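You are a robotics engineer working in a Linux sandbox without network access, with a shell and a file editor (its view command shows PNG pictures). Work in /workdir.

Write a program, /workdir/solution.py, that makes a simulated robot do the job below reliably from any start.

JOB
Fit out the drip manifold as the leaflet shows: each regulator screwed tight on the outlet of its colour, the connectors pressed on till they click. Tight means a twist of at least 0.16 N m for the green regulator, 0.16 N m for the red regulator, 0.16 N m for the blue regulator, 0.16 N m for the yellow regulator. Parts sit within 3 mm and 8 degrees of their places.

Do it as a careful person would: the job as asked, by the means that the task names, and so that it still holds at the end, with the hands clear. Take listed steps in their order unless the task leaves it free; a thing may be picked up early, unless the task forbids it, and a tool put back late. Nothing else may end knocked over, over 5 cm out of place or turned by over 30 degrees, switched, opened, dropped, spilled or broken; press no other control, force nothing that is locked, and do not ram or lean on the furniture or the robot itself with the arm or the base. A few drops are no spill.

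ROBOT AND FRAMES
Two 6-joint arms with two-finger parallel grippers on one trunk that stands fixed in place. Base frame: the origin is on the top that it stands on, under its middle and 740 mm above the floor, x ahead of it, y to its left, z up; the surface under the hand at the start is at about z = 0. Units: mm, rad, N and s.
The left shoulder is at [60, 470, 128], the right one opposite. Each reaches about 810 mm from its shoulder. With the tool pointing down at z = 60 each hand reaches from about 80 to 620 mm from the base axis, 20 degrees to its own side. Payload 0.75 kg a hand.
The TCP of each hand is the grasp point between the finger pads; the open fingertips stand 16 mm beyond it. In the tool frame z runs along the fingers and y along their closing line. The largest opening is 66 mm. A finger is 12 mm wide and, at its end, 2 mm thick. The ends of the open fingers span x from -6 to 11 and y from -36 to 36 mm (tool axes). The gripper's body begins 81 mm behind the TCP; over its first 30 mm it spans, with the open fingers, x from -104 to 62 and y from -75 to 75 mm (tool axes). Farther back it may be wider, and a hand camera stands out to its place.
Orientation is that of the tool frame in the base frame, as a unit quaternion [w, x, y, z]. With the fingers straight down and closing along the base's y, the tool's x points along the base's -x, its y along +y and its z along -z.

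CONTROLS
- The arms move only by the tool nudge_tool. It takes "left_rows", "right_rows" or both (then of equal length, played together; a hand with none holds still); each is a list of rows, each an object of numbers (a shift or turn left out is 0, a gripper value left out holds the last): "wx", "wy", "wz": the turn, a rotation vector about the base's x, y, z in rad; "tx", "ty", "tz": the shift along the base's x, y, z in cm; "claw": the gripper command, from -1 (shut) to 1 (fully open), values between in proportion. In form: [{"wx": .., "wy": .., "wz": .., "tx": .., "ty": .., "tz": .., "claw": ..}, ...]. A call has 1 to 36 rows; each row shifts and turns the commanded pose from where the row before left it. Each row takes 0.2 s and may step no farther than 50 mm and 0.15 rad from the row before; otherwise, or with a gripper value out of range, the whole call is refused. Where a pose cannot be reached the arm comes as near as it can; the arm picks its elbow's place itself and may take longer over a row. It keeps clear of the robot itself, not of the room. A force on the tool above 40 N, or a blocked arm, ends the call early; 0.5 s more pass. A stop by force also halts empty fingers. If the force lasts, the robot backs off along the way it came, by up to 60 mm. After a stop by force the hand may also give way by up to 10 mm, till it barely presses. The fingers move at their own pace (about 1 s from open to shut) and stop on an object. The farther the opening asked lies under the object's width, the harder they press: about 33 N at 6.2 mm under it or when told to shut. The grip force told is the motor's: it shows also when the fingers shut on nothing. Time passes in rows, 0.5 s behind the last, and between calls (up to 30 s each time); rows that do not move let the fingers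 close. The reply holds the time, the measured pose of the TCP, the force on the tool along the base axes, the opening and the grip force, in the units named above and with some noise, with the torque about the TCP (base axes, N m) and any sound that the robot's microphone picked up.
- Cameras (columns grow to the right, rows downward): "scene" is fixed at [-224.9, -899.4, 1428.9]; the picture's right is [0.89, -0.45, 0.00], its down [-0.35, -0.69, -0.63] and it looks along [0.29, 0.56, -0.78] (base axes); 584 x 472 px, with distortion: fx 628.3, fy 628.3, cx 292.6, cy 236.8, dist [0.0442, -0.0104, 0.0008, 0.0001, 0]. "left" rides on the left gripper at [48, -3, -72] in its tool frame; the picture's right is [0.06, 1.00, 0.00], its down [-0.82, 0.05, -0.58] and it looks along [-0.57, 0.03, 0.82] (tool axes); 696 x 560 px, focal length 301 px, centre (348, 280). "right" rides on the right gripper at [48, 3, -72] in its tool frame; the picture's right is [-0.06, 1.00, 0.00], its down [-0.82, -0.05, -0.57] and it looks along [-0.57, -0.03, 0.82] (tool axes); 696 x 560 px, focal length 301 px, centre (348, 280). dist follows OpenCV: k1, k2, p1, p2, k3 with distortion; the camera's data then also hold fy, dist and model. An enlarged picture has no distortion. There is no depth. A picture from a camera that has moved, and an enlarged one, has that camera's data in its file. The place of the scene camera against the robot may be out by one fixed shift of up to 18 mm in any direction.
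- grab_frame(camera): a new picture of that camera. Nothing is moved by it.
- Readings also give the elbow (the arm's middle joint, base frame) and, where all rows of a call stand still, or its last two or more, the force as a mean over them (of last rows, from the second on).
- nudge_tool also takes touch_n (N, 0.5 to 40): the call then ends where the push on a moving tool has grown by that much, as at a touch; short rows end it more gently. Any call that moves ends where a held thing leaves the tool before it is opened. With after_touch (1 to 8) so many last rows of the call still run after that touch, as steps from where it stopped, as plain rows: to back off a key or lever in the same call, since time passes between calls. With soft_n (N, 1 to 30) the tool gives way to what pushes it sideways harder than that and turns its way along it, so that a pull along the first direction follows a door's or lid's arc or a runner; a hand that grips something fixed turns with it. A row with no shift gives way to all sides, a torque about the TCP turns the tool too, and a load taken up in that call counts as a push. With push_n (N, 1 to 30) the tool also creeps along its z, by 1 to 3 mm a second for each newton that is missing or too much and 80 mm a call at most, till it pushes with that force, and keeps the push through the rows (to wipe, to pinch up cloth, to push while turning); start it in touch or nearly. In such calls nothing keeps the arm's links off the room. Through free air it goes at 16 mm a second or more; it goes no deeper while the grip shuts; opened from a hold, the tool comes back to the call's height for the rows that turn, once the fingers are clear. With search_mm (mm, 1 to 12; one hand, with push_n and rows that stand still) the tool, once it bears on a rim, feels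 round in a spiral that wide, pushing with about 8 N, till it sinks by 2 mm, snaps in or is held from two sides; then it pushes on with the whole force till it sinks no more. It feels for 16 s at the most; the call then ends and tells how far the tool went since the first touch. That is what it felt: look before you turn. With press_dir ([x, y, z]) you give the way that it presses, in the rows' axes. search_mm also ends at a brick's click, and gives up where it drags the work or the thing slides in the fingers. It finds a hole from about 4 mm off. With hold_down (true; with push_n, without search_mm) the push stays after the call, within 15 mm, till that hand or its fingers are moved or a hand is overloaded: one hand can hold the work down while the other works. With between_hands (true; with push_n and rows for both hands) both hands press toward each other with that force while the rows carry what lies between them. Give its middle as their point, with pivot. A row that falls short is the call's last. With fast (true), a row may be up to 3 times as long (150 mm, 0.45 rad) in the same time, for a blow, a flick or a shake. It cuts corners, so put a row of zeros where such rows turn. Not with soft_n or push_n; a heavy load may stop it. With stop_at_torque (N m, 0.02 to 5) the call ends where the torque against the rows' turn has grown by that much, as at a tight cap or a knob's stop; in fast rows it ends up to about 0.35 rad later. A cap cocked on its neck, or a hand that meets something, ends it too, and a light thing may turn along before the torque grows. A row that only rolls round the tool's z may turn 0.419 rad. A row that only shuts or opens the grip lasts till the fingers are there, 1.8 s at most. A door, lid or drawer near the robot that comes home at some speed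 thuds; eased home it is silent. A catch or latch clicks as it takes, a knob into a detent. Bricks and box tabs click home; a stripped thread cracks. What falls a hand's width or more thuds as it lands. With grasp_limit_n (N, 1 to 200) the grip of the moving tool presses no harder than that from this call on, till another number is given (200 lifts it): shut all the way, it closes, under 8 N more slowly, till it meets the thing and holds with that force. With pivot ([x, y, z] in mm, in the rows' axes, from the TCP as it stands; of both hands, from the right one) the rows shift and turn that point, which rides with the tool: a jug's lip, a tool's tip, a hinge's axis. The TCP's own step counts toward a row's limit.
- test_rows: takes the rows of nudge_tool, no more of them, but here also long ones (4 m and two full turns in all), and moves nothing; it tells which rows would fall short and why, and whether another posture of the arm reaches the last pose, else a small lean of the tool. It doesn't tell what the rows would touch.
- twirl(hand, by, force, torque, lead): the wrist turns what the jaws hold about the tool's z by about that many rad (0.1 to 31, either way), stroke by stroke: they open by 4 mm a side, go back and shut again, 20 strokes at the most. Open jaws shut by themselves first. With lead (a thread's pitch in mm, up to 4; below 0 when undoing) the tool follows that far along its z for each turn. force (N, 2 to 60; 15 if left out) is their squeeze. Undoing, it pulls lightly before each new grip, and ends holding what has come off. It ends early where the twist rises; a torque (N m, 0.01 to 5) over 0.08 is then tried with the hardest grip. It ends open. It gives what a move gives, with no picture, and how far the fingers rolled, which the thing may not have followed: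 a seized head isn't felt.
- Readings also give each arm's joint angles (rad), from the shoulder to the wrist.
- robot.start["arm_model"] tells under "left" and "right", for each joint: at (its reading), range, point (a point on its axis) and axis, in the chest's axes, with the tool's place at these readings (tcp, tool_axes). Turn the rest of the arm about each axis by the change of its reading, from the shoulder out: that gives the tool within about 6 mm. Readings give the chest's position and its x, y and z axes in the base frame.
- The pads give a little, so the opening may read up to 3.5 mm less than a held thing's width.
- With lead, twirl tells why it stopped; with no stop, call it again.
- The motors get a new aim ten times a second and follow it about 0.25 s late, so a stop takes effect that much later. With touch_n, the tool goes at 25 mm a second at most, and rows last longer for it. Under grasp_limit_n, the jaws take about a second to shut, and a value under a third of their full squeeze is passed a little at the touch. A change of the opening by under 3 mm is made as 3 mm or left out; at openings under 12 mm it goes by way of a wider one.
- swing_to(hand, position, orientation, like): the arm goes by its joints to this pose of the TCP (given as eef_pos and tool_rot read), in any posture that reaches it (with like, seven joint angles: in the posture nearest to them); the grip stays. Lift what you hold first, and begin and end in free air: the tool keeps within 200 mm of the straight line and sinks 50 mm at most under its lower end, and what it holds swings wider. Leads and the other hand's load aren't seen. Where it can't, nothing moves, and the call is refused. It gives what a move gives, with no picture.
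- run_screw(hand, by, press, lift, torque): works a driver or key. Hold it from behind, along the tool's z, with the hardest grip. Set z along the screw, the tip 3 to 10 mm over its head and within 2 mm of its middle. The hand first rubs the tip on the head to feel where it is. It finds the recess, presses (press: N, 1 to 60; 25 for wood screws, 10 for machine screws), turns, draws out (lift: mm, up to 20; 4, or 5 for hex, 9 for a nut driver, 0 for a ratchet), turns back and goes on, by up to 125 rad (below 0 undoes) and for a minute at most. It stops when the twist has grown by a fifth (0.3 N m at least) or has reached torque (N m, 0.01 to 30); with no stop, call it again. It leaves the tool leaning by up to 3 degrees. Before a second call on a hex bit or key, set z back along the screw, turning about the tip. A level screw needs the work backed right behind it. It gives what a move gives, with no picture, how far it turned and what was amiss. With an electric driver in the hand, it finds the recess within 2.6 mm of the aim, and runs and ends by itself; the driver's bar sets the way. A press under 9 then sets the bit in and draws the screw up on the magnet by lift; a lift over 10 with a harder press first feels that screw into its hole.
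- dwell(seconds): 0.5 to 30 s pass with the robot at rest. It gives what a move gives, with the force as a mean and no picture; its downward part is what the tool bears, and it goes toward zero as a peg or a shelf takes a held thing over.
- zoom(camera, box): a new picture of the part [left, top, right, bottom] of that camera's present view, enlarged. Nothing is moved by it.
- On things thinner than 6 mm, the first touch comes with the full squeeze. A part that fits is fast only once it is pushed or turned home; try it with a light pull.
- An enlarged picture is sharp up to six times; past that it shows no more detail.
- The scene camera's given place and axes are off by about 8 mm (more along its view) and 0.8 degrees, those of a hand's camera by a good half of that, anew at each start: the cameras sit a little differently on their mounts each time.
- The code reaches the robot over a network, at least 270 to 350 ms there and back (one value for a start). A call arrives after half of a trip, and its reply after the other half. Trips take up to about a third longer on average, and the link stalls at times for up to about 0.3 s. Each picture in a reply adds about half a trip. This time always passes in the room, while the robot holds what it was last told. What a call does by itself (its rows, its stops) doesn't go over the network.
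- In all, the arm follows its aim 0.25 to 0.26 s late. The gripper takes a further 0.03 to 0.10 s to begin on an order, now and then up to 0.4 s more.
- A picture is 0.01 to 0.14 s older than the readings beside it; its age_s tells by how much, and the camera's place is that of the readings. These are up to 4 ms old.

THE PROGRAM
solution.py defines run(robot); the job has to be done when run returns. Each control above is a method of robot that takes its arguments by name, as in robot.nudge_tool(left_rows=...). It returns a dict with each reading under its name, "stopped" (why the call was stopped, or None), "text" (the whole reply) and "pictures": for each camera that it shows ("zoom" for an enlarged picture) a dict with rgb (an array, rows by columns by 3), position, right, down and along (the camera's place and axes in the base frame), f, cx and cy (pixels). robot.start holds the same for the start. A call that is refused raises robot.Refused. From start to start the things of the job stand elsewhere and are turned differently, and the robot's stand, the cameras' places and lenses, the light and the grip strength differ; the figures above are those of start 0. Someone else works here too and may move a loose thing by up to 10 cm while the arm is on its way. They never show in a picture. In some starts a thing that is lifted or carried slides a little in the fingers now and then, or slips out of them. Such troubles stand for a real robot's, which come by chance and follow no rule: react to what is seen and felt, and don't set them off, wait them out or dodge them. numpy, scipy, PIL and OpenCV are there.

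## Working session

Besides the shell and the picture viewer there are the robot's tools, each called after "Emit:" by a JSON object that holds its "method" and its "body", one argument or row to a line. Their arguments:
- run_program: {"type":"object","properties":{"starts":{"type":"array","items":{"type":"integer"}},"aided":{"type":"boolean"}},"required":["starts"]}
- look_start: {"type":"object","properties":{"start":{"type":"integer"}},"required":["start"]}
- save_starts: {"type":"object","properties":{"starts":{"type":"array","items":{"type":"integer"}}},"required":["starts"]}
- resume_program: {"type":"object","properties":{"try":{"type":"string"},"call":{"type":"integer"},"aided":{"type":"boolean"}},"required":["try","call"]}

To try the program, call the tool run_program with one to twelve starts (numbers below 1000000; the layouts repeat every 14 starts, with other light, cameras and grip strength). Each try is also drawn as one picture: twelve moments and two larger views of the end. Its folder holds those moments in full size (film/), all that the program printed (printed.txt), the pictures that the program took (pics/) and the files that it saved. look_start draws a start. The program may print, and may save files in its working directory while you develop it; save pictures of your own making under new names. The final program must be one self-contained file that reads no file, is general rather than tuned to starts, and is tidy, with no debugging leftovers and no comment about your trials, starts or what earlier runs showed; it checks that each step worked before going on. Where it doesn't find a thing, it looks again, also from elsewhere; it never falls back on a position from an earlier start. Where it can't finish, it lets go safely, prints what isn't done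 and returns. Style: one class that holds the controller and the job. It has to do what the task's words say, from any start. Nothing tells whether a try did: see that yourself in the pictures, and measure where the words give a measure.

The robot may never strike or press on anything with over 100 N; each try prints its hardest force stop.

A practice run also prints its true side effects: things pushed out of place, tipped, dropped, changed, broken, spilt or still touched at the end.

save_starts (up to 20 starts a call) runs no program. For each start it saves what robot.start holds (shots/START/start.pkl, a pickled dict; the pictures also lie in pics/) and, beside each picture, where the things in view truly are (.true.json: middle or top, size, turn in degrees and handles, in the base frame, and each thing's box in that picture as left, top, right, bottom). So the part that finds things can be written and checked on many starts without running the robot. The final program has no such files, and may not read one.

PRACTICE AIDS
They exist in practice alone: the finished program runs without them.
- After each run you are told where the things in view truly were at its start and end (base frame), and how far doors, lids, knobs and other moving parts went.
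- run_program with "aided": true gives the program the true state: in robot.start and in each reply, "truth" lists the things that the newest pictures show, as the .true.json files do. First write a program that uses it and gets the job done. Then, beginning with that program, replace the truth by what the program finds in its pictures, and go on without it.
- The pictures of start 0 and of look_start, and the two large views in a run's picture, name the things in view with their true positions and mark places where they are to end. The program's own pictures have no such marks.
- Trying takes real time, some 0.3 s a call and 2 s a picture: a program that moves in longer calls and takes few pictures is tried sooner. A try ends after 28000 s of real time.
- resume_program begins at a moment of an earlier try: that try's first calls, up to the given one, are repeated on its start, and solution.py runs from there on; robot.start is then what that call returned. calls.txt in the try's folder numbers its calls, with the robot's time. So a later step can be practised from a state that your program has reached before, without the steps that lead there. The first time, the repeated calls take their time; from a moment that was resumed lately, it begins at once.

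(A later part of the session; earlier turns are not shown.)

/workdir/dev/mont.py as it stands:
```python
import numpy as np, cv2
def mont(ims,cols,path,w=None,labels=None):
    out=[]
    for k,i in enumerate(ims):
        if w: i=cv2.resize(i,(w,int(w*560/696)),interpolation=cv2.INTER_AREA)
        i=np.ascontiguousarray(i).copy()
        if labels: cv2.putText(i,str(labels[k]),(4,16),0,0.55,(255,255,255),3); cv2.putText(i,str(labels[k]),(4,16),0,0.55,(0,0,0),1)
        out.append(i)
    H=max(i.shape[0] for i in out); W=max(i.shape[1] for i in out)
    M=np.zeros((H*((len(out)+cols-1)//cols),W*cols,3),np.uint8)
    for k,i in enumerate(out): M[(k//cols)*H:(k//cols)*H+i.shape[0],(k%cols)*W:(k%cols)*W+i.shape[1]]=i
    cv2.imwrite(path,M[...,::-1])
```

```bash
cd /workdir; cat src/c_est.py
```

```text
class Unfinished(Exception):
    """A step could not be done."""


class ManifoldFitter:
    def __init__(self, robot):
        self.robot = robot
        self.now = robot.start
        self.chest = np.array(robot.start["chest position"])
        self.state, self.cov = np.zeros(0), np.zeros((0, 0))
        self.arms = {hand: self.new_arm(hand) for hand in HANDS}
        self.manifold = self.new_thing("manifold")
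        self.parts = [self.new_thing(kind, KINDS[kind].colour or colour)
                      for kind in KINDS for colour in COLOURS]
        self.outlet_colours = []

    # ---- the estimate: arms, cameras and things ----

    def new_unknowns(self, spread):
        first = len(self.state)
        self.state = np.r_[self.state, np.zeros(len(spread))]
        self.cov = np.pad(self.cov, (0, len(spread)))
        self.cov[first:, first:] = np.diag(np.square(spread))
        return slice(first, len(self.state))

    def new_arm(self, hand):
        position, rot, _ = self.reading(hand)
        picture = self.now["pictures"][hand]
        lens = np.array([47.5, -2.9 * HANDS[hand], -72.0])
        return Record(slot=self.new_unknowns(ARM_SPREAD), model=self.now["arm_model"][hand],
                      lens=lens, lens_axes=rot.T @ self.picture_axes(picture),
                      lens_bias=picture["position"] - position - rot @ lens,
                      last_view=(position, rot), wood=np.array([217.0, 167.0, 111.0]), held=None)

    def new_thing(self, kind, colour=None):
        return Record(kind=kind, colour=colour, shape=SHAPES.get(kind), slot=self.new_unknowns([1.0] * 6),
                      axes=EYE, hand=None, known=False, outlet=None, match=0.0)

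    def reading(self, hand):
        rot = Rotation.from_quat(np.roll(self.now[hand + "_tool_rot"], -1)).as_matrix()
        return np.array(self.now[hand + "_eef_pos"]), rot, np.array(self.now[hand + "_joint angles"])[JOINTS]

    def gap(self, hand):
        return self.now[hand + "_finger_gap"]

    @staticmethod
    def picture_axes(picture):
        return Rotation.from_matrix(np.c_[picture["right"], picture["down"], picture["along"]]).as_matrix()

    def bend(self, hand, chain):
        """The motion that takes the tool from where it is read to where it truly is."""
        errors = self.state[self.arms[hand].slot]
        levers = np.cross(chain.points[4] - chain.points[1:3], -UP) / 400
        levers = (levers * chain.axes[1:3]).sum(1)
        angles = errors[OFFSETS] + np.r_[0, errors[SAG] * levers, 0, 0, 0]
        rot, shift = EYE, errors[STAND] + errors[SLACK][:3]
        for point, axis, angle in zip(chain.points, chain.axes, angles):
            step = turn(axis * angle)
            rot, shift = rot @ step, shift + rot @ (point - step @ point)
        step = turn(errors[SLACK][3:])
        tcp = rot @ chain.tcp + shift
        return step @ rot, step @ (shift - tcp) + tcp, levers

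    def tool(self, hand, reading=None):
        """The tool's true pose, with its twist for each unknown."""
        arm = self.arms[hand]
        position, rot, joints = reading or self.reading(hand)
        chain = forward(arm.model, joints, self.chest)
        bend, shift, levers = self.bend(hand, chain)
        origin = bend @ position + shift
        turns = np.r_[np.cross(chain.points, chain.axes).T, chain.axes.T]
        free = twists(origin, EYE)
        rates = np.zeros((6, len(self.state)))
        rates[:, arm.slot] = np.c_[turns, turns[:, 1:3] * levers, free[:, :3], free, np.zeros((6, 6))]
        return Record(origin=origin, axes=bend @ rot, rates=rates)

    def camera(self, view):
        arm, tool = self.arms[view.hand], self.tool(view.hand, view.reading)
        mount = self.state[arm.slot][MOUNT]
        eye = tool.origin + tool.axes @ (arm.lens + mount[:3])
        rates = tool.rates.copy()
        rates[:, arm.slot][:, MOUNT] = twists(eye, tool.axes)
        return Record(eye=eye, axes=tool.axes @ turn(mount[3:]) @ arm.lens_axes, f=view.f,
                      centre=view.centre, rates=rates, tool=tool)

    def pose(self, thing, tool=None):
        """A thing's pose, with its twist for each unknown; that of a held one rides on the tool."""
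        if thing.hand:
            frame = tool or self.tool(thing.hand)
        else:
            frame = Record(origin=np.zeros(3), axes=EYE, rates=np.zeros((6, len(self.state))))
        values = self.state[thing.slot]
        origin = frame.origin + frame.axes @ values[:3]
        rates = frame.rates.copy()
        rates[:, thing.slot] = twists(origin, frame.axes)
        return Record(origin=origin, axes=frame.axes @ turn(values[3:]) @ thing.axes, rates=rates)

    def put(self, thing, origin, axes, spread, hand=None):
        """Believe a thing to be at this pose, in the room or in a hand; spread is in that frame."""
        if hand:
            tool = self.tool(hand)
            origin, axes = (origin - tool.origin) @ tool.axes, tool.axes.T @ axes
        self.state[thing.slot] = np.r_[origin, 0, 0, 0]
        self.cov[thing.slot] = self.cov[:, thing.slot] = 0
        thing.axes, thing.hand, thing.known = axes, hand, True
        self.doubt(thing, spread)

    def doubt(self, thing, spread):
        self.cov[thing.slot, thing.slot] += np.diag(np.square(spread))

    def fade_slack(self, view):
        arm = self.arms[view.hand]
        position, rot, _ = view.reading
        keep = np.exp(-0.05 - length(position - arm.last_view[0]) / 120
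                      - length(rotvec(rot @ arm.last_view[1].T)))
        arm.last_view = position, rot
        slack = np.arange(len(self.state))[arm.slot][SLACK]
        self.state[slack] *= keep
        self.cov[slack] *= keep
        self.cov[:, slack] *= keep
        self.cov[slack, slack] += (1 - keep ** 2) * ARM_SPREAD[SLACK] ** 2

    def correct(self, prior, terms, scales):
        """One robust Gauss-Newton step from the prior on these terms; gives the covariance."""
        step = np.zeros(len(self.state))
        for scale in scales:
            information, pull = np.zeros_like(self.cov), np.zeros_like(step)
            for term in terms:
                residual = term.offsets - term.shifts @ (term.rates @ step)
                weighted = term.shifts.T * term.weights / (1 + (residual / scale) ** 2) ** 2
                information += term.rates.T @ (weighted @ term.shifts) @ term.rates
                pull += term.rates.T @ (weighted @ term.offsets)
            cov = np.linalg.solve(np.eye(len(step)) + self.cov @ information, self.cov)
            step = cov @ (pull + information @ (self.state - prior)) + prior - self.state
        self.state = self.state + step
        return (cov + cov.T) / 2

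    def outlet(self, index):
        """The origin of an outlet."""
        manifold = self.pose(self.manifold)
        return manifold.origin + manifold.axes @ OUTLETS[index]

    def solids(self, tool=None, hand=None):
        """The round things that stand about, or are in this hand, each with its pose."""
        solids = [Record(thing=part, shape=part.shape, **vars(self.pose(part, tool)))
                  for part in self.parts if part.known and part.hand in (None, hand)]
        if self.manifold.known:
            solids += [Record(thing=self.manifold, shape=SHAPES["outlet"], origin=self.outlet(index),
                              axes=self.pose(self.manifold).axes) for index in range(len(OUTLETS))]
        return solids

    # ---- looking ----

    def picture(self, hand, at=None, zoom=2.0):
        """A picture of the hand's camera, enlarged round a point if one is given."""
        arm = self.arms[hand]
        if at is None:
            picture = self.robot.grab_frame(camera=hand)["pictures"][hand]
        else:
            wide = self.robot.start["pictures"][hand]
            size = np.array(wide["rgb"].shape[1::-1])
            whole = Record(hand=hand, reading=None, f=wide["f"], centre=size / 2)
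            half = size / 2 / zoom
            middle = np.clip(project(self.camera(whole), at)[0], half, size - half)
            box = [int(value) for value in np.r_[middle - half, middle + half]]
            picture = self.robot.zoom(camera=hand, box=box)["pictures"]["zoom"]
        rot = self.picture_axes(picture) @ arm.lens_axes.T
        position = picture["position"] - arm.lens_bias - rot @ arm.lens
        rgb = np.ascontiguousarray(picture["rgb"][..., :3])
        wood = wood_colour(rgb) if at is None else None
        if wood is not None:
            arm.wood = wood
        view = Record(hand=hand, reading=(position, rot, self.reading(hand)[2]), gap=self.gap(hand),
                      rgb=rgb, image=opponent_colours(rgb), f=picture["f"], maps=None, masks=None,
                      centre=np.array([picture["cx"], picture["cy"]]) - 0.5,
                      size=np.array(rgb.shape[1::-1]), scale=min(1.0, 300 / picture["f"]))
        return view

    def maps(self, view):
        if view.maps is None:
            view.maps = edge_directions(view.image, view.scale)
        return view.maps

    def masks(self, view):
        if view.masks is None:
            view.masks = colour_masks(view.rgb, self.arms[view.hand].wood)
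        return view.masks

    def contours(self, view, things):
        """The edges of these things that the picture ought to show, in each thing's own frame."""
        camera = self.camera(view)
        tool, solids, contours = camera.tool, self.solids(camera.tool, view.hand), []
        for solid in solids:
            middle, depth = project(camera, solid.origin + solid.axes[:, 2] * solid.shape.height / 2)
            solid.pixel, solid.span = middle, camera.f * (0.6 * solid.shape.height + 20) / depth
            solid.shown = depth > 30 and (abs(middle - view.size / 2) < view.size / 2 + 2 * solid.span).all()
            solid.step = 2.5 * depth / camera.f
        for solid in solids:
            if not solid.shown or not any(solid.thing is thing for thing in things):
                continue
            pose = self.pose(solid.thing, tool)
            points, tangents = outline(solid.shape, (camera.eye - solid.origin) @ solid.axes, solid.step)
            offset = (solid.origin - pose.origin) @ pose.axes
            points = points + offset
            if solid.thing is self.manifold:
                points, tangents = map(np.concatenate, zip((points, tangents), label_edges(offset)))
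            world = pose.origin + points @ pose.axes.T
            shown = (abs(project(camera, world)[0] - view.size / 2) < view.size / 2 - 6).all(1)
            shown &= ~behind_fingers((world - tool.origin) @ tool.axes, (camera.eye - tool.origin) @ tool.axes,
                                     view.gap, -0.5 if solid.thing.hand else 1.2)
            if self.manifold.known:
                frame = self.pose(self.manifold)
                shown &= ~behind_pipe((world - frame.origin) @ frame.axes, (camera.eye - frame.origin) @ frame.axes)
            for other in solids:
                if other.shown and length(other.pixel - solid.pixel) < other.span + 2 * solid.span:
                    shown[shown] = ~behind_shape(other.shape, (world[shown] - other.origin) @ other.axes,
                                                 (camera.eye - other.origin) @ other.axes)
            if shown.sum() >= 20:
                contours.append(Record(thing=solid.thing, points=points[shown], tangents=tangents[shown]))
        return contours

    def finger_contour(self, view):
        camera = self.camera(view)
        points, tangents = finger_edges(view.gap)
        pixels = project(camera, camera.tool.origin + points @ camera.tool.axes.T)[0]
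        shown = (abs(pixels - view.size / 2) < view.size / 2 - 6).all(1)
        return Record(thing=None, points=points[shown], tangents=tangents[shown])

    def edge_term(self, camera, contour):
        """Where a contour falls in the picture, and how the unknowns move it."""
        pose = self.pose(contour.thing, camera.tool) if contour.thing else camera.tool
        points = pose.origin + contour.points @ pose.axes.T
        pixels, normals, shifts = edge_normals(camera, points, contour.tangents @ pose.axes.T)
        per_mm = camera.f / project(camera, points.mean(0))[1]
        weight = min(1, 40 / len(points)) / (0.4 ** 2 + (0.2 * per_mm) ** 2)
        return Record(pixels=pixels, normals=normals, shifts=shifts, rates=pose.rates - camera.rates,
                      per_mm=per_mm, weights=np.full(len(points), weight))

    def fit_roughly(self, view, contours, prior):
        """Lay each contour on the edges as a whole, as far as it is uncertain."""
        camera, terms = self.camera(view), []
        for contour in contours:
            term = self.edge_term(camera, contour)
            variance = ((term.shifts @ (term.rates @ self.cov @ term.rates.T)) * term.shifts).sum(1)
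            radius = np.clip((3 * np.sqrt(variance.max()) + term.per_mm) * view.scale, 3, 36)
            pixels = (term.pixels + 0.5) * view.scale - 0.5
            shift, _ = best_shift(self.maps(view), pixels, term.normals, radius)
            term.offsets = term.normals @ shift / view.scale
            term.weights = term.weights / 10
            terms.append(term)
        self.correct(prior, terms, np.array([60, 20, 10, 5]) / view.scale)

    def fit_finely(self, view, contours, prior, radii):
        """Draw each point of the contours to its nearest edge; note how well each then matches."""
        for radius in np.array(radii) / np.sqrt(view.scale):
            camera, before = self.camera(view), self.state
            terms = [self.edge_term(camera, contour) for contour in contours]
            for term in terms:
                term.offsets, term.distinct = nearest_edges(view.image, term.pixels, term.normals, radius)
                term.weights = term.weights * term.distinct
            cov = self.correct(prior, terms, [radius, radius / 2, radius / 2.5])
        for contour, term in zip(contours, terms):
            residual = term.offsets - term.shifts @ (term.rates @ (self.state - before))
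            contour.match = (term.distinct * (abs(residual) < 0.5 + 0.15 * term.per_mm)).mean()
        return cov

    def fit(self, view, things):
        """Correct the estimate by these things' edges; a thing that doesn't match is left out."""
        self.fade_slack(view)
        prior, fingers = self.state, []
        if not self.arms[view.hand].held and view.gap > 15:
            fingers = [contour for contour in [self.finger_contour(view)] if len(contour.points) > 30]
        for thing in things:
            thing.match = 0.0
        contours = self.contours(view, things)
        if contours:
            self.fit_roughly(view, contours, prior)
        contours = self.contours(view, things) + fingers
        if contours:
            self.fit_finely(view, contours, prior, (6, 4.5, 3.5, 3))
        good = [contour for contour in contours if contour.match > GOOD_MATCH]
        if good:
            self.cov = self.fit_finely(view, good, prior, (3, 2.5))
        else:
            self.state = prior
        for contour in contours:
            if contour.thing:
                contour.thing.match = max(contour.thing.match, contour.match)
        return contours

    def look(self, hand, at=None, zoom=2.0):
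        view = self.picture(hand, at, zoom)
        self.fit(view, [self.manifold] + self.parts)
        return view

    def calibrate_mount(self, view):
        """Find the camera's place on the hand from the fingers, which it sees."""
        arm, contour, prior = self.arms[view.hand], self.finger_contour(view), self.state
        light = np.log(view.image[..., 0] + 20)
        term = self.edge_term(self.camera(view), contour)
        slopes = (term.shifts @ term.rates)[:, arm.slot][:, MOUNT][:, :3]
        shifts = np.mgrid[-12:13, -12:13, -16:17].reshape(3, -1).T
        across = (shifts @ slopes.T)[..., None] * term.normals + term.pixels
        contrast = abs(sample(light, across + 2 * term.normals) - sample(light, across - 2 * term.normals))
        self.state = prior.copy()
        self.state[arm.slot][MOUNT][:3] += shifts[np.minimum(contrast, 0.7).mean(1).argmax()]
        cov = self.fit_finely(view, [contour], prior, (12, 8, 6, 4, 3))
        self.state, self.cov = (self.state, cov) if contour.match > 0.7 else (prior, self.cov)
        return contour.match > 0.7

    def find_labels(self, view):
        """The four coloured labels in a row, in order along it: (colour, middle, hull) each."""
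        camera, height, found = self.camera(view), BOARD + OUTLETS[0, 2] + LABEL[2], []
        for colour in COLOURS:
            for hull, _ in blobs(self.masks(view)[colour]):
                middle, short, long = footprint(camera, hull, height)
                if 12 < short < 29 and 48 < long < 74:
                    found.append(Record(colour=colour, middle=middle))
        for first in found:
            for last in found:
                if 195 < length(first.middle - last.middle) < 285:
                    places = np.linspace(first.middle, last.middle, 4)
                    row = [min(found, key=lambda label: length(label.middle - place)) for place in places]
                    if len({label.colour for label in row}) == 4 and all(
                            length(label.middle - place) < 15 for label, place in zip(row, places)):
                        yield row

    def find_marks(self, view):
        """The manifold's labels and coloured rings in the picture, and the pose that they suggest."""
        camera = self.camera(view)
        for row in self.find_labels(view):
            along = unit(row[0].middle - row[-1].middle)
            axes = np.c_[np.cross(along, UP), along, UP]
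            marks = []
            for label, outlet in zip(row, OUTLETS):
                marks.append((outlet + LABEL, label.middle))
                for hull, _ in blobs(self.masks(view)[label.colour]):
                    middle, short, long = footprint(camera, hull, BOARD + outlet[2] + 6)
                    if 15 < short and 27 < long < 52 and length((middle - label.middle + axes @ LABEL)[:2]) < 25:
                        marks.append((outlet + 6 * UP, middle))
            if len(marks) >= 6:
                points, places = np.repeat(marks, 2, axis=0).transpose(1, 0, 2)
                origin = np.mean([label.middle for label in row], axis=0) - axes @ LABEL
                return Record(view=view, thing=self.manifold, points=points, pixels=project(camera, places)[0],
                              tangents=np.tile(EYE[:2], (len(marks), 1)), origin=np.r_[origin[:2], BOARD],
                              axes=axes, colours=[label.colour for label in row])
        return None

    def fit_marks(self, sightings):
        """Place the manifold and correct both arms by all sightings of its marks at once."""
        self.put(self.manifold, sightings[0].origin, sightings[0].axes, [60, 60, 0.01, 1e-4, 1e-4, 0.5])
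        self.outlet_colours = sightings[0].colours
        prior = self.state
        for scale in (200, 100, 50, 20, 10, 10):
            terms = [self.edge_term(self.camera(marks.view), marks) for marks in sightings]
            for term, marks in zip(terms, sightings):
                term.offsets = ((marks.pixels - term.pixels) * term.normals).sum(1)
                term.weights[:] = (3 * term.per_mm) ** -2
            cov = self.correct(prior, terms, [2 * scale, scale])
        self.cov = cov

    def unexplained(self, view):
        """Where the picture shows neither the fingers nor any known thing."""
        camera = self.camera(view)
        tool, free = camera.tool, np.ones(view.size[::-1], np.uint8)
        ring = np.c_[np.cos(np.arange(12) * np.pi / 6), np.sin(np.arange(12) * np.pi / 6), np.zeros(12)]
        hulls = [solid.origin + np.concatenate([ring * (r + 2.5) + UP * z for r, z in solid.shape.rows[:, :2]]) @ solid.axes.T
                 for solid in self.solids(tool, view.hand)]
        frame = self.pose(self.manifold)
        for low, high in (((-62, -180, 0), (48, 180, 20)), ((-22, -200, 20), (22, 200, 60))):
            box = np.array([(x, y, z) for x, y, z in np.array(np.meshgrid(*zip(low, high))).reshape(3, -1).T])
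            hulls.append(frame.origin + box @ frame.axes.T)
        for side in (1, -1):
            corners = np.array([(10, -1, 17), (-3, -1, 17), (10, 3, 17), (-26, 4, -45), (19, 4, -40), (19, 30, -40)])
            hulls.append(tool.origin + ((corners + [0, view.gap / 2, 0]) * [1, side, 1]) @ tool.axes.T)
        for hull in hulls:
            pixels, depth = project(camera, hull)
            if depth.min() > 5:
                cv2.fillConvexPoly(free, cv2.convexHull(np.round(pixels).astype(np.int32)), 0)
        return free > 0

    def ground(self, view, place, radius):
        """The height of what a thing stands on: the board's where wood shows round it."""
        angles = np.linspace(0, 2 * np.pi, 24)
        ring = np.c_[place[0] + radius * np.cos(angles), place[1] + radius * np.sin(angles), 0 * angles + BOARD / 2]
        wood = sample(self.masks(view)["wood"].astype(np.float32), project(self.camera(view), ring[None])[0])
        return BOARD if wood.mean() > 0.35 else 0.0

    def find_parts(self, view):
        """Try the picture's unexplained patches of colour for the parts whose places aren't known."""
        for kind in ("regulator", "connector", "collar", "strainer"):
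            height, size = KINDS[kind].patch
            for colour in sorted({part.colour for part in self.parts if part.kind == kind and not part.known}):
                camera = self.camera(view)
                for hull, _ in blobs(self.masks(view)[colour] & self.unexplained(view)):
                    place, short, long = footprint(camera, hull, BOARD + height)
                    missing = [part for part in self.parts if (part.kind, part.colour) == (kind, colour) and not part.known]
                    if not missing or not (0.5 * size < short and long < 2 * size and 60 < place[0] < 540):
                        continue
                    part = missing[0]
                    before = self.state.copy(), self.cov.copy()
                    floor = self.ground(view, place, part.shape.radius + 12)
                    place = cast(camera, project(camera, place[None])[0], floor + height)[0]
                    self.put(part, np.r_[place[:2], floor], EYE, [4, 4, 0.05, 0.001, 0.001, 0.001])
                    self.fit(view, [part])
                    if part.match < FOUND_MATCH:
                        self.state, self.cov = before
                        part.known = False
```

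```bash
cd /workdir; cat src/d_move.py src/e_job.py src/z_dev.py src/exp.py
```

```text
    # ---- moving ----

    def call(self, control, **arguments):
        self.now = getattr(self.robot, control)(**arguments)
        return self.now

    def aim(self, hand, origin, axes):
        """What the arm has to read for the tool truly to be at this pose."""
        joints = self.reading(hand)[2]
        for _ in range(30):
            chain = forward(self.arms[hand].model, joints, self.chest)
            bend, shift, _ = self.bend(hand, chain)
            position, rot = (origin - shift) @ bend, bend.T @ axes
            error = np.r_[(position - chain.tcp) / 200, rotvec(rot @ chain.rot.T)]
            if length(error) < 1e-3:
                break
            rates = np.r_[np.cross(chain.axes, chain.tcp - chain.points).T / 200, chain.axes.T]
            step = np.linalg.solve(rates.T @ rates + 0.002 * np.eye(6), rates.T @ error)
            joints = joints + step * min(1, 0.4 / abs(step).max())
        return position, rot

    def stretch(self, hand, origin, axes):
        """How far the wrist would be from the shoulder."""
        position, rot = self.aim(hand, origin, axes)
        return length(position - WRIST * rot[:, 2] - self.chest - self.arms[hand].model["point"][1])

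    def glide(self, hand, poses, pace=30.0, opening=None, **options):
        """Move the tool through these true poses, by so many mm a row; tells why it stopped short."""
        position, rot, _ = self.reading(hand)
        rows = []
        for origin, axes in poses:
            goal, goal_rot = self.aim(hand, origin, axes)
            shift, spin = goal - position, rotvec(goal_rot @ rot.T)
            count = int(max(length(shift) / pace, length(spin) / 0.14)) + 1
            step = np.r_[shift / 10, spin] / count
            rows += [dict(zip(("tx", "ty", "tz", "wx", "wy", "wz"), step.tolist()))] * count
            position, rot = goal, goal_rot
        if opening is not None:
            rows[0] = dict(rows[0], claw=min(1.0, opening / 33 - 1))
        for first in range(0, len(rows), 36):
            if self.call("nudge_tool", **{hand + "_rows": rows[first:first + 36]}, **options)["stopped"]:
                return self.now["stopped"]
        return None

    def set_opening(self, hand, opening, **options):
        self.call("nudge_tool", **{hand + "_rows": [{"claw": min(1.0, opening / 33 - 1)}]}, **options)

    def miss(self, hand, point, goal):
        """From a point that rides on the tool to its goal."""
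        tool = self.tool(hand)
        return goal - tool.origin - tool.axes @ point

    def steer(self, hand, point, goal, axes, aside=1.0, height=1.5, tries=5, pace=8.0):
        """Bring a point on the tool to its goal, again and again, till it is near enough."""
        for _ in range(tries):
            miss = self.miss(hand, point, goal)
            if length(miss[:2]) < aside and abs(miss[2]) < height and \
                    length(rotvec(self.tool(hand).axes @ axes.T)) < 0.03:
                return True
            if self.glide(hand, [(goal - axes @ point, axes)], pace):
                return False
        miss = self.miss(hand, point, goal)
        return length(miss[:2]) < aside and abs(miss[2]) < height

    def obstacles(self, but=None):
        """Upright cylinders (x, y, radius, top) round all that stands on the table."""
        cylinders = [(*self.chest[:2], 50.0, 70.0)]
        for solid in self.solids():
            if solid.thing is not but:
                tilt = length(solid.axes[:2, 2])
                for height in np.linspace(0, solid.shape.height, 2 + int(4 * tilt)):
                    centre = solid.origin + solid.axes[:, 2] * height
                    cylinders.append((*centre[:2], solid.shape.radius, centre[2] + solid.shape.radius * tilt))
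        if self.manifold.known:
            frame = self.pose(self.manifold)
            for y in np.linspace(-170, 170, 18):
                for x, radius, top in ((0, 24, 62), (-45, 17, 19), (30, 17, 19)):
                    centre = frame.origin + frame.axes @ [x, y, top]
                    cylinders.append((*centre[:2], radius, centre[2]))
        return np.array(cylinders)

    def clearance(self, origin, axes, opening, but=None):
        """How far the gripper would stay from everything, there and on its way down to there."""
        points = [(x, side * (opening / 2 + 2 + 0.46 * up), TIP - up) for side in (1, -1)
                  for up in (0, 10, 20, 35, 50, 70) for x in (-2 - 0.37 * up, 3, 9 + 0.19 * up)]
        points += [(x, y, -81) for x in (-25, 10, 45) for y in np.linspace(-75, 75, 7)]
        points += [(x, y, -81) for x in (-104, -65, 62) for y in (-30, 0, 30)]
        points, cylinders = origin + np.array(points) @ axes.T, self.obstacles(but)
        aside = np.linalg.norm(points[:, None, :2] - cylinders[:, :2], axis=2) - cylinders[:, 2]
        return np.maximum(aside, points[:, 2:] - cylinders[:, 3]).min()

    def best_yaw(self, place, point, opening, but=None):
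        """The tool's orientation, pointing down, with the most room for a point on it at this place."""
        def merit(yaw):
            return min(self.clearance(place - downward(yaw) @ point, downward(yaw), opening, but), 20) - 3 * abs(yaw)
        return downward(max(np.radians(np.arange(-90, 91, 15)), key=merit))

    def overhang(self, hand):
        """How far the fingers, or what they hold, reach below the TCP."""
        held = self.arms[hand].held
        return max(TIP, self.tool(hand).origin[2] - self.pose(held).origin[2] if held else 0)

    def travel(self, hand, origin, axes, opening=None):
        """Go up, across above all that is in the way, and down to this pose."""
        here = self.tool(hand)
        cylinders, way = self.obstacles(), origin[:2] - here.origin[:2]
        along = np.clip((cylinders[:, :2] - here.origin[:2]) @ way / max(way @ way, 1), 0, 1)
        aside = np.linalg.norm(here.origin[:2] + along[:, None] * way - cylinders[:, :2], axis=1) - cylinders[:, 2]
        height = max(BOARD, (cylinders[:, 3] - 1.5 * np.maximum(aside - 45, 0)).max()) + self.overhang(hand) + 22
        if here.origin[2] < height - 6:
            self.steer(hand, np.zeros(3), np.r_[here.origin[:2], height], here.axes, 8, 6, 3, 20)
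        above = np.r_[origin[:2], max(origin[2], height)]
        stop = self.glide(hand, [(above, axes)], 30 if self.arms[hand].held else 45, opening)
        if not stop and above[2] > origin[2] + 3:
            stop = self.glide(hand, [(origin, axes)], 20)
        return stop

    def park(self, hand):
        place = np.array([230.0, 380.0 * HANDS[hand], 220.0])
        if length(self.tool(hand).origin - place) > 60:
            self.travel(hand, place, downward(0))

    def make_room(self, hand):
        self.park("left" if hand == "right" else "right")

    def go_and_look(self, hand, x, y, z, yaw):
        """Take the hand to a viewpoint, given for the left one and mirrored for the right."""
        self.make_room(hand)
        self.travel(hand, np.array([x, y * HANDS[hand], z], float), downward(yaw * HANDS[hand]), 66)
        return self.picture(hand)

    def survey(self):
        """Calibrate both arms on the manifold, and find the parts."""
        sightings = []
        for hand in HANDS:
            calibrated, found = False, 0
            for viewpoint in MANIFOLD_VIEWS:
                view = self.go_and_look(hand, *viewpoint)
                calibrated = calibrated or self.calibrate_mount(view)
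                marks = self.find_marks(view)
                if marks and (not sightings or marks.colours == sightings[0].colours):
                    sightings.append(marks)
                    found += 1
                if found == 3:
                    break
            if not (found and calibrated):
                raise Unfinished("the %s hand's camera doesn't find the manifold" % hand)
        self.fit_marks(sightings)
        for marks in sightings:
            self.fit(marks.view, [self.manifold])
        for hand in reversed(HANDS):
            for viewpoint in TABLE_VIEWS[:3]:
                view = self.go_and_look(hand, *viewpoint)
                self.fit(view, [self.manifold] + self.parts)
                self.find_parts(view)

    # ---- handling ----

    def grip_point(self, part):
        """Where the part's foot is in the tool's frame when it is held."""
        kind = KINDS[part.kind]
        return np.array([kind.offset, 0, TIP + kind.tips])

    def pick(self, hand, part):
        kind, point = KINDS[part.kind], self.grip_point(part)
        opening = kind.width + 20
        self.make_room(hand)
        foot = self.pose(part).origin
        axes = self.best_yaw(foot, point, opening, part)
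        over = UP * (part.shape.height - kind.tips)
        self.travel(hand, foot + over + 25 * UP - axes @ point, axes, opening)
        self.doubt(part, [2, 2, 0, 0, 0, 0])
        self.look(hand)
        if part.match < GOOD_MATCH:
            return False
        foot = self.pose(part).origin
        self.steer(hand, point, foot + over + 6 * UP, axes, 1.5, 3)
        self.look(hand, foot + over)
        foot = self.pose(part).origin
        for left in np.arange(over[2] - 6, 3, -12):
            self.glide(hand, [(foot + left * UP - axes @ point, axes)], 6)
        self.steer(hand, point, foot, axes, 0.8, 1.0, pace=4)
        pose = self.pose(part)
        self.set_opening(hand, 0, grasp_limit_n=kind.squeeze)
        self.log('gap', self.gap(hand), self.now[hand + '_finger_force'], 'miss', self.miss(hand, point, foot), self.now['text'][-200:])
        self.put(part, pose.origin, pose.axes, [1, 0.7, 1, 0.02, 0.04, 0.001], hand)
        self.arms[hand].held = part
        tool = self.tool(hand)
        self.log('in hand before', self.state[part.slot][:3], (tool.axes.T @ self.pose(part).axes)[:, 2] * 57.3)
        self.steer(hand, np.zeros(3), tool.origin + 25 * UP, tool.axes, 5, 8, 2, 10)
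        self.look(hand, self.pose(part).origin + UP * part.shape.height / 2)
        self.log('in hand after', self.state[part.slot][:3], (self.tool(hand).axes.T @ self.pose(part).axes)[:, 2] * 57.3, 'gap', self.gap(hand))
        return True

    def carried(self, hand, axes):
        """The held part's foot in the tool's frame, and the nearest orientation that stands it upright."""
        part, tool = self.arms[hand].held, self.tool(hand)
        pose = self.pose(part)
        return self.state[part.slot][:3].copy(), between(axes @ tool.axes.T @ pose.axes[:, 2], UP) @ axes

    def line_up(self, hand, goal, axes):
        """Bring the held part's foot just over the goal."""
        part = self.arms[hand].held
        point, axes = self.carried(hand, axes)
        self.travel(hand, goal() + 22 * UP - axes @ point, axes)
        for height, aside in ((10, 1.0), (3, 0.5)):
            self.doubt(part, [0.5, 0.3, 0.5, 0.01, 0.02, 0])
            self.look(hand, self.pose(part).origin + UP * part.shape.height / 4)
            point, axes = self.carried(hand, axes)
            self.log('in hand', point, (self.tool(hand).axes.T @ self.pose(part).axes)[:, 2] * 57.3, 'miss', self.miss(hand, point, goal()))
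            self.steer(hand, point, goal() + height * UP, axes, aside, 2 if height > 5 else 1.5, pace=4)
        self.look(hand, self.pose(part).origin + UP * part.shape.height / 4)
        point, axes = self.carried(hand, axes)
        self.log('lined up: miss', self.miss(hand, point, goal()))
        return point, axes

    def let_go(self, hand):
        part = self.arms[hand].held
        pose = self.pose(part)
        self.set_opening(hand, KINDS[part.kind].width + 18)
        self.arms[hand].held = None
        self.put(part, pose.origin, EYE, [1, 1, 1.5, 0.03, 0.03, 0.001])
        tool = self.tool(hand)
        self.steer(hand, np.zeros(3), np.r_[tool.origin[:2], pose.origin[2] + part.shape.height + TIP + 12], tool.axes, 8, 6, 3, 12)
        self.look(hand, pose.origin + UP * part.shape.height / 2)

    def lower(self, hand, point, goal, axes, step=4.0):
        for _ in range(14):
            miss = self.miss(hand, point, goal)
            if miss[2] > -0.6:
                return True
            self.glide(hand, [(goal + UP * max(-miss[2] - step, -0.5) - axes @ point, axes)], 3)
            if self.miss(hand, point, goal)[2] - miss[2] < 0.25 * min(step, -miss[2]):
                self.stalls += 1
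                if self.stalls > 2:
                    return False
        return False

    def set_down(self, hand, place):
        part = self.arms[hand].held
        axes = self.best_yaw(place, self.grip_point(part), KINDS[part.kind].width + 18)
        point, axes = self.line_up(hand, lambda: place, axes)
        self.stalls = 0
        self.lower(hand, point, place, axes)
        self.let_go(hand)
        self.log('set down', self.pose(part).origin, part.match)
        self.put(part, np.r_[self.pose(part).origin[:2], place[2]], EYE, [0.5, 0.5, 0.1, 0.001, 0.001, 0.001])

    def insert(self, hand, index, depth=None):
        part = self.arms[hand].held
        kind = KINDS[part.kind]
        point, axes = self.line_up(hand, lambda: self.outlet(index) + kind.mouth * UP, downward(0))
        self.stalls = 0
        done = self.lower(hand, point, self.outlet(index) + (depth or kind.seat) * UP, axes)
        self.log('inserted', done, self.pose(part).origin - self.outlet(index))
        return point, axes



# ======== development harness ========
import os, pickle, time, sys
np.set_printoptions(precision=2, suppress=True, linewidth=170)
cv2.setNumThreads(1)


class Tap:
    def __init__(self, robot):
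        self._r = robot; self.start = robot.start; self.Refused = robot.Refused; self.n = 0
        self._f = open('tape.pkl', 'wb'); self._dump('start', {}, robot.start)

    def _dump(self, name, kw, reply):
        slim = dict(reply) if isinstance(reply, dict) else reply
        if isinstance(slim, dict) and 'pictures' in slim:
            slim['pictures'] = {k: {**v, 'rgb': cv2.imencode('.png', v['rgb'], [cv2.IMWRITE_PNG_COMPRESSION, 1])[1]} for k, v in slim['pictures'].items()}
        pickle.dump((name, kw, slim), self._f); self._f.flush()

    def __getattr__(self, name):
        def call(**kw):
            self.n += 1
            try:
                reply = getattr(self._r, name)(**kw)
            except self.Refused as e:
                self._dump(name, kw, str(e)); print('REFUSED', self.n, name, e); raise
            self._dump(name, kw, reply)
            return reply
        return call


class Dev(ManifoldFitter):
    OVERLAY = True
    def log(self, *a):
        print('[%d %.0f]' % (self.robot.n, self.now['t']), *a, flush=True)

    def fit(self, view, things):
        t = time.process_time(); contours = super().fit(view, things); t = time.process_time() - t
        if len(things) == 1 and things[0] is not self.manifold:
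            self.log('   try', things[0].kind, things[0].colour, '%.2f' % things[0].match, self.pose(things[0]).origin)
        else:
            self.log('  fit', view.hand, ' '.join('%s%.2f' % (c.thing.kind[:3] if c.thing else 'fin', c.match) for c in contours), 'cpu %.2f' % t)
        if self.OVERLAY:
            cam = self.camera(view); im = view.__dict__.setdefault('drawn', view.rgb.copy())
            for c in contours:
                for u in self.edge_term(cam, c).pixels[::2]:
                    cv2.circle(im, tuple(np.round(u * 16).astype(int)), 12, (0, 255, 255) if c.match > GOOD_MATCH else (255, 0, 255), -1, cv2.LINE_AA, 4)
            os.makedirs('ov', exist_ok=True); cv2.imwrite('ov/%04d.jpg' % self.robot.n, im[..., ::-1])
        return contours

    def save(self, name):
        pickle.dump((self.robot.n, {k: v for k, v in vars(self).items() if k != 'robot'}, self.robot.start), open(name + '.ck', 'wb'))
        self.log('checkpoint', name)

    @classmethod
    def resume(cls, robot, path):
        self = cls.__new__(cls); n, d, start = (*pickle.load(open(path, 'rb')), None)[:3]; vars(self).update(d)
        if 'left_eef_pos' in robot.start: self.now = robot.start
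        self.robot = Tap(robot); self.robot.n = n
        self.robot.start = start or pickle.load(open(os.path.dirname(path) + '/tape.pkl', 'rb'))[2]
        for p in self.parts: p.shape = SHAPES[p.kind]
        for p in self.robot.start['pictures'].values():
            if p['rgb'].ndim < 3: p['rgb'] = cv2.imdecode(p['rgb'], 1)
        return self

    def glide(self, hand, poses, pace=30.0, opening=None, **options):
        a = poses[-1][0] - self.tool(hand).origin
        stop = super().glide(hand, poses, pace, opening, **options); tool = self.tool(hand)
        self.log('    glide', hand[0], a, '->', poses[-1][0] - tool.origin, rotvec(poses[-1][1] @ tool.axes.T) * 57.3, 'F', self.now[hand + '_contact_force'], stop or '')
        return stop

    def report(self):
        for h in HANDS: print(h, self.state[self.arms[h].slot] * np.r_[[57.3] * 8, [1] * 6, [57.3] * 3, 1, 1, 1, [57.3] * 3])
        M = self.pose(self.manifold); print('manifold', M.origin, rotvec(M.axes), self.outlet_colours)
        for p in self.parts: print(p.kind, p.colour, p.known, (self.pose(p).origin - M.origin) @ M.axes + [280, 0, 9], '%.1f' % np.degrees(np.arccos(min(1, self.pose(p).axes[2, 2]))))

    def nearest(self, kind, place, colour=None):
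        return min((p for p in self.parts if p.kind == kind and p.known and p.outlet is None and colour in (None, p.colour)), key=lambda p: length(self.pose(p).origin - place))


def run(robot):
    f = Dev.resume(robot, '/workdir/runs/007_start0/picked.ck')
    i = 1; h = 'left'; p = f.arms[h].held
    point, axes = f.line_up(h, lambda: f.outlet(i) + 34.5 * UP, downward(0))
    f.stalls = 0
    f.lower(h, point, f.outlet(i) + 16 * UP, axes)
    f.glide(h, [(f.outlet(i) + 14 * UP - axes @ point, axes)], 2)
    f.look(h, f.pose(p).origin + 30 * UP); f.log('before', f.pose(p).origin - f.outlet(i), p.match); f.save('onthread')
    pose = f.pose(p); f.put(p, pose.origin, pose.axes, [1, 1, 1, .02, .02, .001]); f.arms[h].held = None
    for k in range(7):
        r = f.call('twirl', hand=h, by=6.0, force=20, torque=0.25, lead=1.8)
        print(r['text'][:900]); print({k: v for k, v in r.items() if k not in ('text', 'pictures') and not k.startswith(('right', 'chest'))})
        f.doubt(p, [1, 1, 2, .02, .02, 0]); f.look(h, f.pose(p).origin + 30 * UP)
        f.log('after', f.pose(p).origin - f.outlet(i), f.pose(p).axes[:, 2] * 57.3, p.match, 'tool', f.tool(h).origin - f.outlet(i), f.tool(h).axes[:, 2] * 57.3, f.gap(h))
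        if r['stopped']: break
    f.save('tight')
```

```bash
cd /workdir; ls runs; ls start0 start0/pics; cat runs/009_start0/printed.txt | cut -c1-400 | tail -40; cat dev/mm.py; cat dev/tape.py
```

```text
002_start0
003_start0
004_start0
004_start2
004_start4
004_start7
005_start5
005_start8
006_start8
007_start0
008_start0
009_start0
start0:
pics

start0/pics:
000_left.json
000_left.png
000_right.json
000_right.png
000_scene.json
000_scene.png
right_ft_torque: [0.01, 0.0, 0.0]
right_finger_gap: 42.8
right_finger_force: 0.1
right_joint angles: [0.489, -0.567, 0.0, 2.066, -0.033, 1.689, 0.497]
right_elbow: [-37.9, -522.0, 412.9]
chest position: [0.1, -0.0, 127.9]
chest axes: [[1.0, 0.0, 0.0], [0.0, 1.0, 0.0], [0.0, 0.0, 1.0]]
fingers rolled: 6.004
strokes: 3
{'stopped': None, 't': 334.9, 'left_eef_pos': [277.3, 62.9, 118.4], 'left_tool_rot': [-0.003, 0.939, 0.342, -0.03], 'left_contact_force': [-1.1, 1.6, -1.2], 'left_mean force': [-0.96, 1.75, -2.52], 'left_ft_torque': [-0.1, -0.04, -0.02], 'left_finger_gap': 54.0, 'left_finger_force': 0.2, 'left_joint angles': [1.056, 0.398, 0.0, 1.386, 0.059, 1.372, -1.4], 'left_elbow': [144.2, 321.0, 381.1], 'fing
[181 335]   fit left reg0.72 man1.00 man0.88 man0.98 man1.00 fin1.00 cpu 0.15
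[181 335] after [ 0.56  0.3  10.8 ] [-0.49 -0.22 57.3 ] 0.7185092 tool [ 0.89  1.54 48.17] [ -0.73   0.97 -57.29] 54.0
t: 362.6
left_eef_pos: [275.5, 60.4, 116.6]
left_tool_rot: [0.001, 0.943, 0.333, -0.027]
left_contact_force: [0.1, -0.1, -0.2]
left_mean force: [-0.19, 0.04, -0.54]
left_ft_torque: [-0.06, 0.0, 0.02]
left_finger_gap: 53.6
left_finger_force: 0.1
left_joint angles: [1.063, 0.398, 0.0, 1.393, 0.054, 1.358, -1.412]
left_elbow: [142.9, 320.1, 381.0]
right_eef_pos: [221.0, -391.8, 234.9]
right_tool_rot: [-0.013, 0.007, 1.0, -0.025]
right_contact_force: [-0.1, 0.0, -0.2]
right_mean force: [0.02, 0.1, -0.07]
right_ft_torque: [-0.01, 0.0, -0.01]
right_finger_gap: 42.8
right_finger_force: 0.1
right_joint angles: [0.489, -0.567, 0.0, 2.066, -0.033, 1.689, 0.497]
right_elbow: [-37.9, -522.0, 412.9]
chest position: [0.1, -0.0, 127.9]
chest axes: [[1.0, 0.0, 0.0], [0.0, 1.0, 0.0], [0.0, 0.0, 1.0]]
fingers rolled: 3.473
strokes: 3
stopped: the twist at the wrist rose to the torque asked for
{'stopped': 'the twist at the wrist rose to the torque asked for', 't': 362.6, 'left_eef_pos': [275.5, 60.4, 116.6], 'left_tool_rot': [0.001, 0.943, 0.333, -0.027], 'left_contact_force': [0.1, -0.1, -0.2], 'left_mean force': [-0.19, 0.04, -0.54], 'left_ft_torque': [-0.06, 0.0, 0.02], 'left_finger_gap': 53.6, 'left_finger_force': 0.1, 'left_joint angles': [1.063, 0.398, 0.0, 1.393, 0.054, 1.358, -1
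[183 363]   fit left reg0.69 man1.00 man0.90 man0.98 man1.00 fin1.00 cpu 0.12
[183 363] after [0.7  0.73 9.53] [-0.7  -0.63 57.29] 0.6866602 tool [-0.78 -1.25 46.49] [ -0.24   0.63 -57.3 ] 53.6
[183 363] checkpoint tight
import sys,cv2,glob,os
sys.path.insert(0,'/workdir/dev')
from mont import mont
# usage: mm.py rundir cols width n1 n2 ...   (n -> overlay, pN -> plain picture)
d=sys.argv[1]; cols=int(sys.argv[2]); w=int(sys.argv[3]); ims=[]
for a in sys.argv[4:]:
    if a[0]=='p': f=[g for g in glob.glob(d+'/pics/*.png') if int(os.path.basename(g).split('_')[0])==int(a[1:])][0]
    else: f=d+'/ov/%04d.jpg'%int(a)
    ims.append(cv2.imread(f)[...,::-1])
mont(ims,cols,'/workdir/pics/a.png',w,sys.argv[4:])
import pickle,sys
exec(''.join(open('/workdir/src/'+f).read() for f in('a_head.py','b_geom.py')))
np.set_printoptions(precision=2,suppress=True,linewidth=200)
def tape(d):
    f=open(d+'/tape.pkl','rb'); out=[]
    while True:
        try: out.append(pickle.load(f))
        except EOFError: return out
def ik(model,chest,q,p,R):
    for _ in range(20):
        c=forward(model,q,chest); e=np.r_[p-c.tcp,rotvec(R@c.rot.T)]; J=np.r_[np.cross(c.axes,c.tcp-c.points).T,c.axes.T]; q=q+np.linalg.solve(J,e)
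    return q,J
def quat(q): return Rotation.from_quat(np.roll(q,-1)).as_matrix()
if __name__=='__main__':
    T=tape(sys.argv[1]); h=sys.argv[2]; st=T[0][2]; chest=np.array(st['chest position']); m=st['arm_model'][h]
    p=np.array(st[h+'_eef_pos']); R=quat(st[h+'_tool_rot']); q0=np.array(st[h+'_joint angles'])[JOINTS]; c0=q0
    for n,(name,kw,r) in enumerate(T):
        if h+'_rows' not in kw: continue
        for row in kw[h+'_rows']:
            p=p+10*np.array([row.get(k,0) for k in('tx','ty','tz')]); R=turn([row.get(k,0) for k in('wx','wy','wz')])@R
        q=np.array(r[h+'_joint angles'])[JOINTS]; q,J=ik(m,chest,q,np.array(r[h+'_eef_pos']),quat(r[h+'_tool_rot'])); c,_=ik(m,chest,q,p,R)
        tau=J.T@np.r_[np.array(r[h+'_contact_force'])/1000,r[h+'_ft_torque']]
        f=lambda v:' '.join('%6.1f'%x for x in np.clip(v,-99,99))
        print('%3d'%n,'dc',f((c-c0)*1e3),'| dq',f((q-q0)*1e3),'| e',f((c-q)*1e3),'| tau',' '.join('%5.2f'%x for x in -tau))
        q0,c0=q,c
```

View /workdir/start0/pics/000_scene.png

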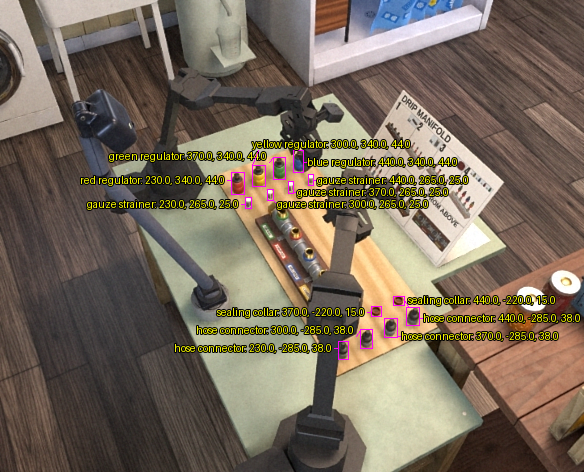

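```bash
cd /workdir/runs; for d in 004_* 005_* 006* 007* 008* 009*; do echo $d $(ls -l --time-style=+%H:%M:%S $d/pics | awk 'NR==2{print $6} END{print $6}') $(ls -l --time-style=+%H:%M:%S $d | awk 'NR>1{printf "%s@%s ", $7,$6}'); done; cat 009_start0/calls.txt | tail -30 | cut -c1-160; df -h /workdir | tail -1; du -sh /workdir/runs/*
```

```text
004_start0 00:00:00 00:00:00 calls.txt@00:00:00 film@09:58:57 film.png@00:00:00 log.pkl@09:58:41 pics@09:58:37 printed.txt@09:58:34 solution.py@09:54:07
004_start2 00:00:00 00:00:00 calls.txt@00:00:00 film@09:58:40 film.png@00:00:00 log.pkl@09:58:26 pics@09:58:22 printed.txt@09:58:19 solution.py@09:54:06
004_start4 00:00:00 00:00:00 calls.txt@00:00:00 film@09:58:51 film.png@00:00:00 log.pkl@09:58:36 pics@09:58:32 printed.txt@09:58:30 solution.py@09:54:07
004_start7 00:00:00 00:00:00 calls.txt@00:00:00 film@09:58:48 film.png@00:00:00 log.pkl@09:58:33 pics@09:58:29 printed.txt@09:58:26 solution.py@09:54:05
005_start5 00:00:00 00:00:00 calls.txt@00:00:00 film@10:03:19 film.png@00:00:00 log.pkl@10:03:06 pics@10:03:06 printed.txt@10:00:17 solution.py@10:00:16
005_start8 00:00:00 00:00:00 calls.txt@00:00:00 film@10:03:02 film.png@00:00:00 log.pkl@10:02:51 pics@10:02:50 printed.txt@10:00:19 solution.py@10:00:18
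006_start8 00:00:00 00:00:00 calls.txt@00:00:00 film@10:33:23 film.png@00:00:00 pics@10:33:12 printed.txt@10:33:02 solution.py@10:30:56
007_start0 00:00:00 00:00:00 calls.txt@00:00:00 collar.ck@10:55:13 film@10:58:01 film.png@00:00:00 ov@10:57:01 picked.ck@10:55:40 pics@10:57:00 printed.txt@10:57:01 regulator.ck@10:56:58 solution.py@10:49:51 strainer.ck@10:52:28 survey.ck@10:50:57 tape.pkl@10:57:00
008_start0 00:00:00 00:00:00 calls.txt@00:00:00 film@11:05:12 film.png@00:00:00 pics@11:04:45 printed.txt@11:04:45 solution.py@11:00:46 tape.pkl@11:04:45
009_start0 00:00:00 00:00:00 calls.txt@00:00:00 film@11:10:25 film.png@00:00:00 onthread.ck@11:06:33 ov@11:10:08 pics@11:10:08 printed.txt@11:10:08 solution.py@11:05:42 tape.pkl@11:10:08 tight.ck@11:10:08
154 206.4 s nudge_tool
155 206.8 s zoom
156 208.8 s nudge_tool
157 210.1 s nudge_tool
158 211.3 s nudge_tool
159 212.6 s nudge_tool
160 213.7 s nudge_tool
161 214.0 s zoom
162 215.5 s nudge_tool
163 216.7 s nudge_tool
164 217.8 s nudge_tool
165 218.1 s zoom
166 219.8 s nudge_tool
167 221.0 s nudge_tool
168 222.3 s nudge_tool
169 223.5 s nudge_tool
170 224.7 s nudge_tool
171 226.0 s nudge_tool
172 227.2 s nudge_tool
173 228.5 s nudge_tool
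174 229.8 s nudge_tool
175 230.1 s zoom
176 261.7 s twirl
177 262.0 s zoom
178 304.2 s twirl
179 304.6 s zoom
180 334.9 s twirl
181 335.2 s zoom
182 362.6 s twirl
183 362.9 s zoom
/dev/vda        252G  2.3G   79G   3% /
11M	/workdir/runs/002_start0
6.7M	/workdir/runs/003_start0
100M	/workdir/runs/004_start0
97M	/workdir/runs/004_start2
101M	/workdir/runs/004_start4
101M	/workdir/runs/004_start7
69M	/workdir/runs/005_start5
73M	/workdir/runs/005_start8
8.0M	/workdir/runs/006_start8
57M	/workdir/runs/007_start0
6.0M	/workdir/runs/008_start0
23M	/workdir/runs/009_start0
```

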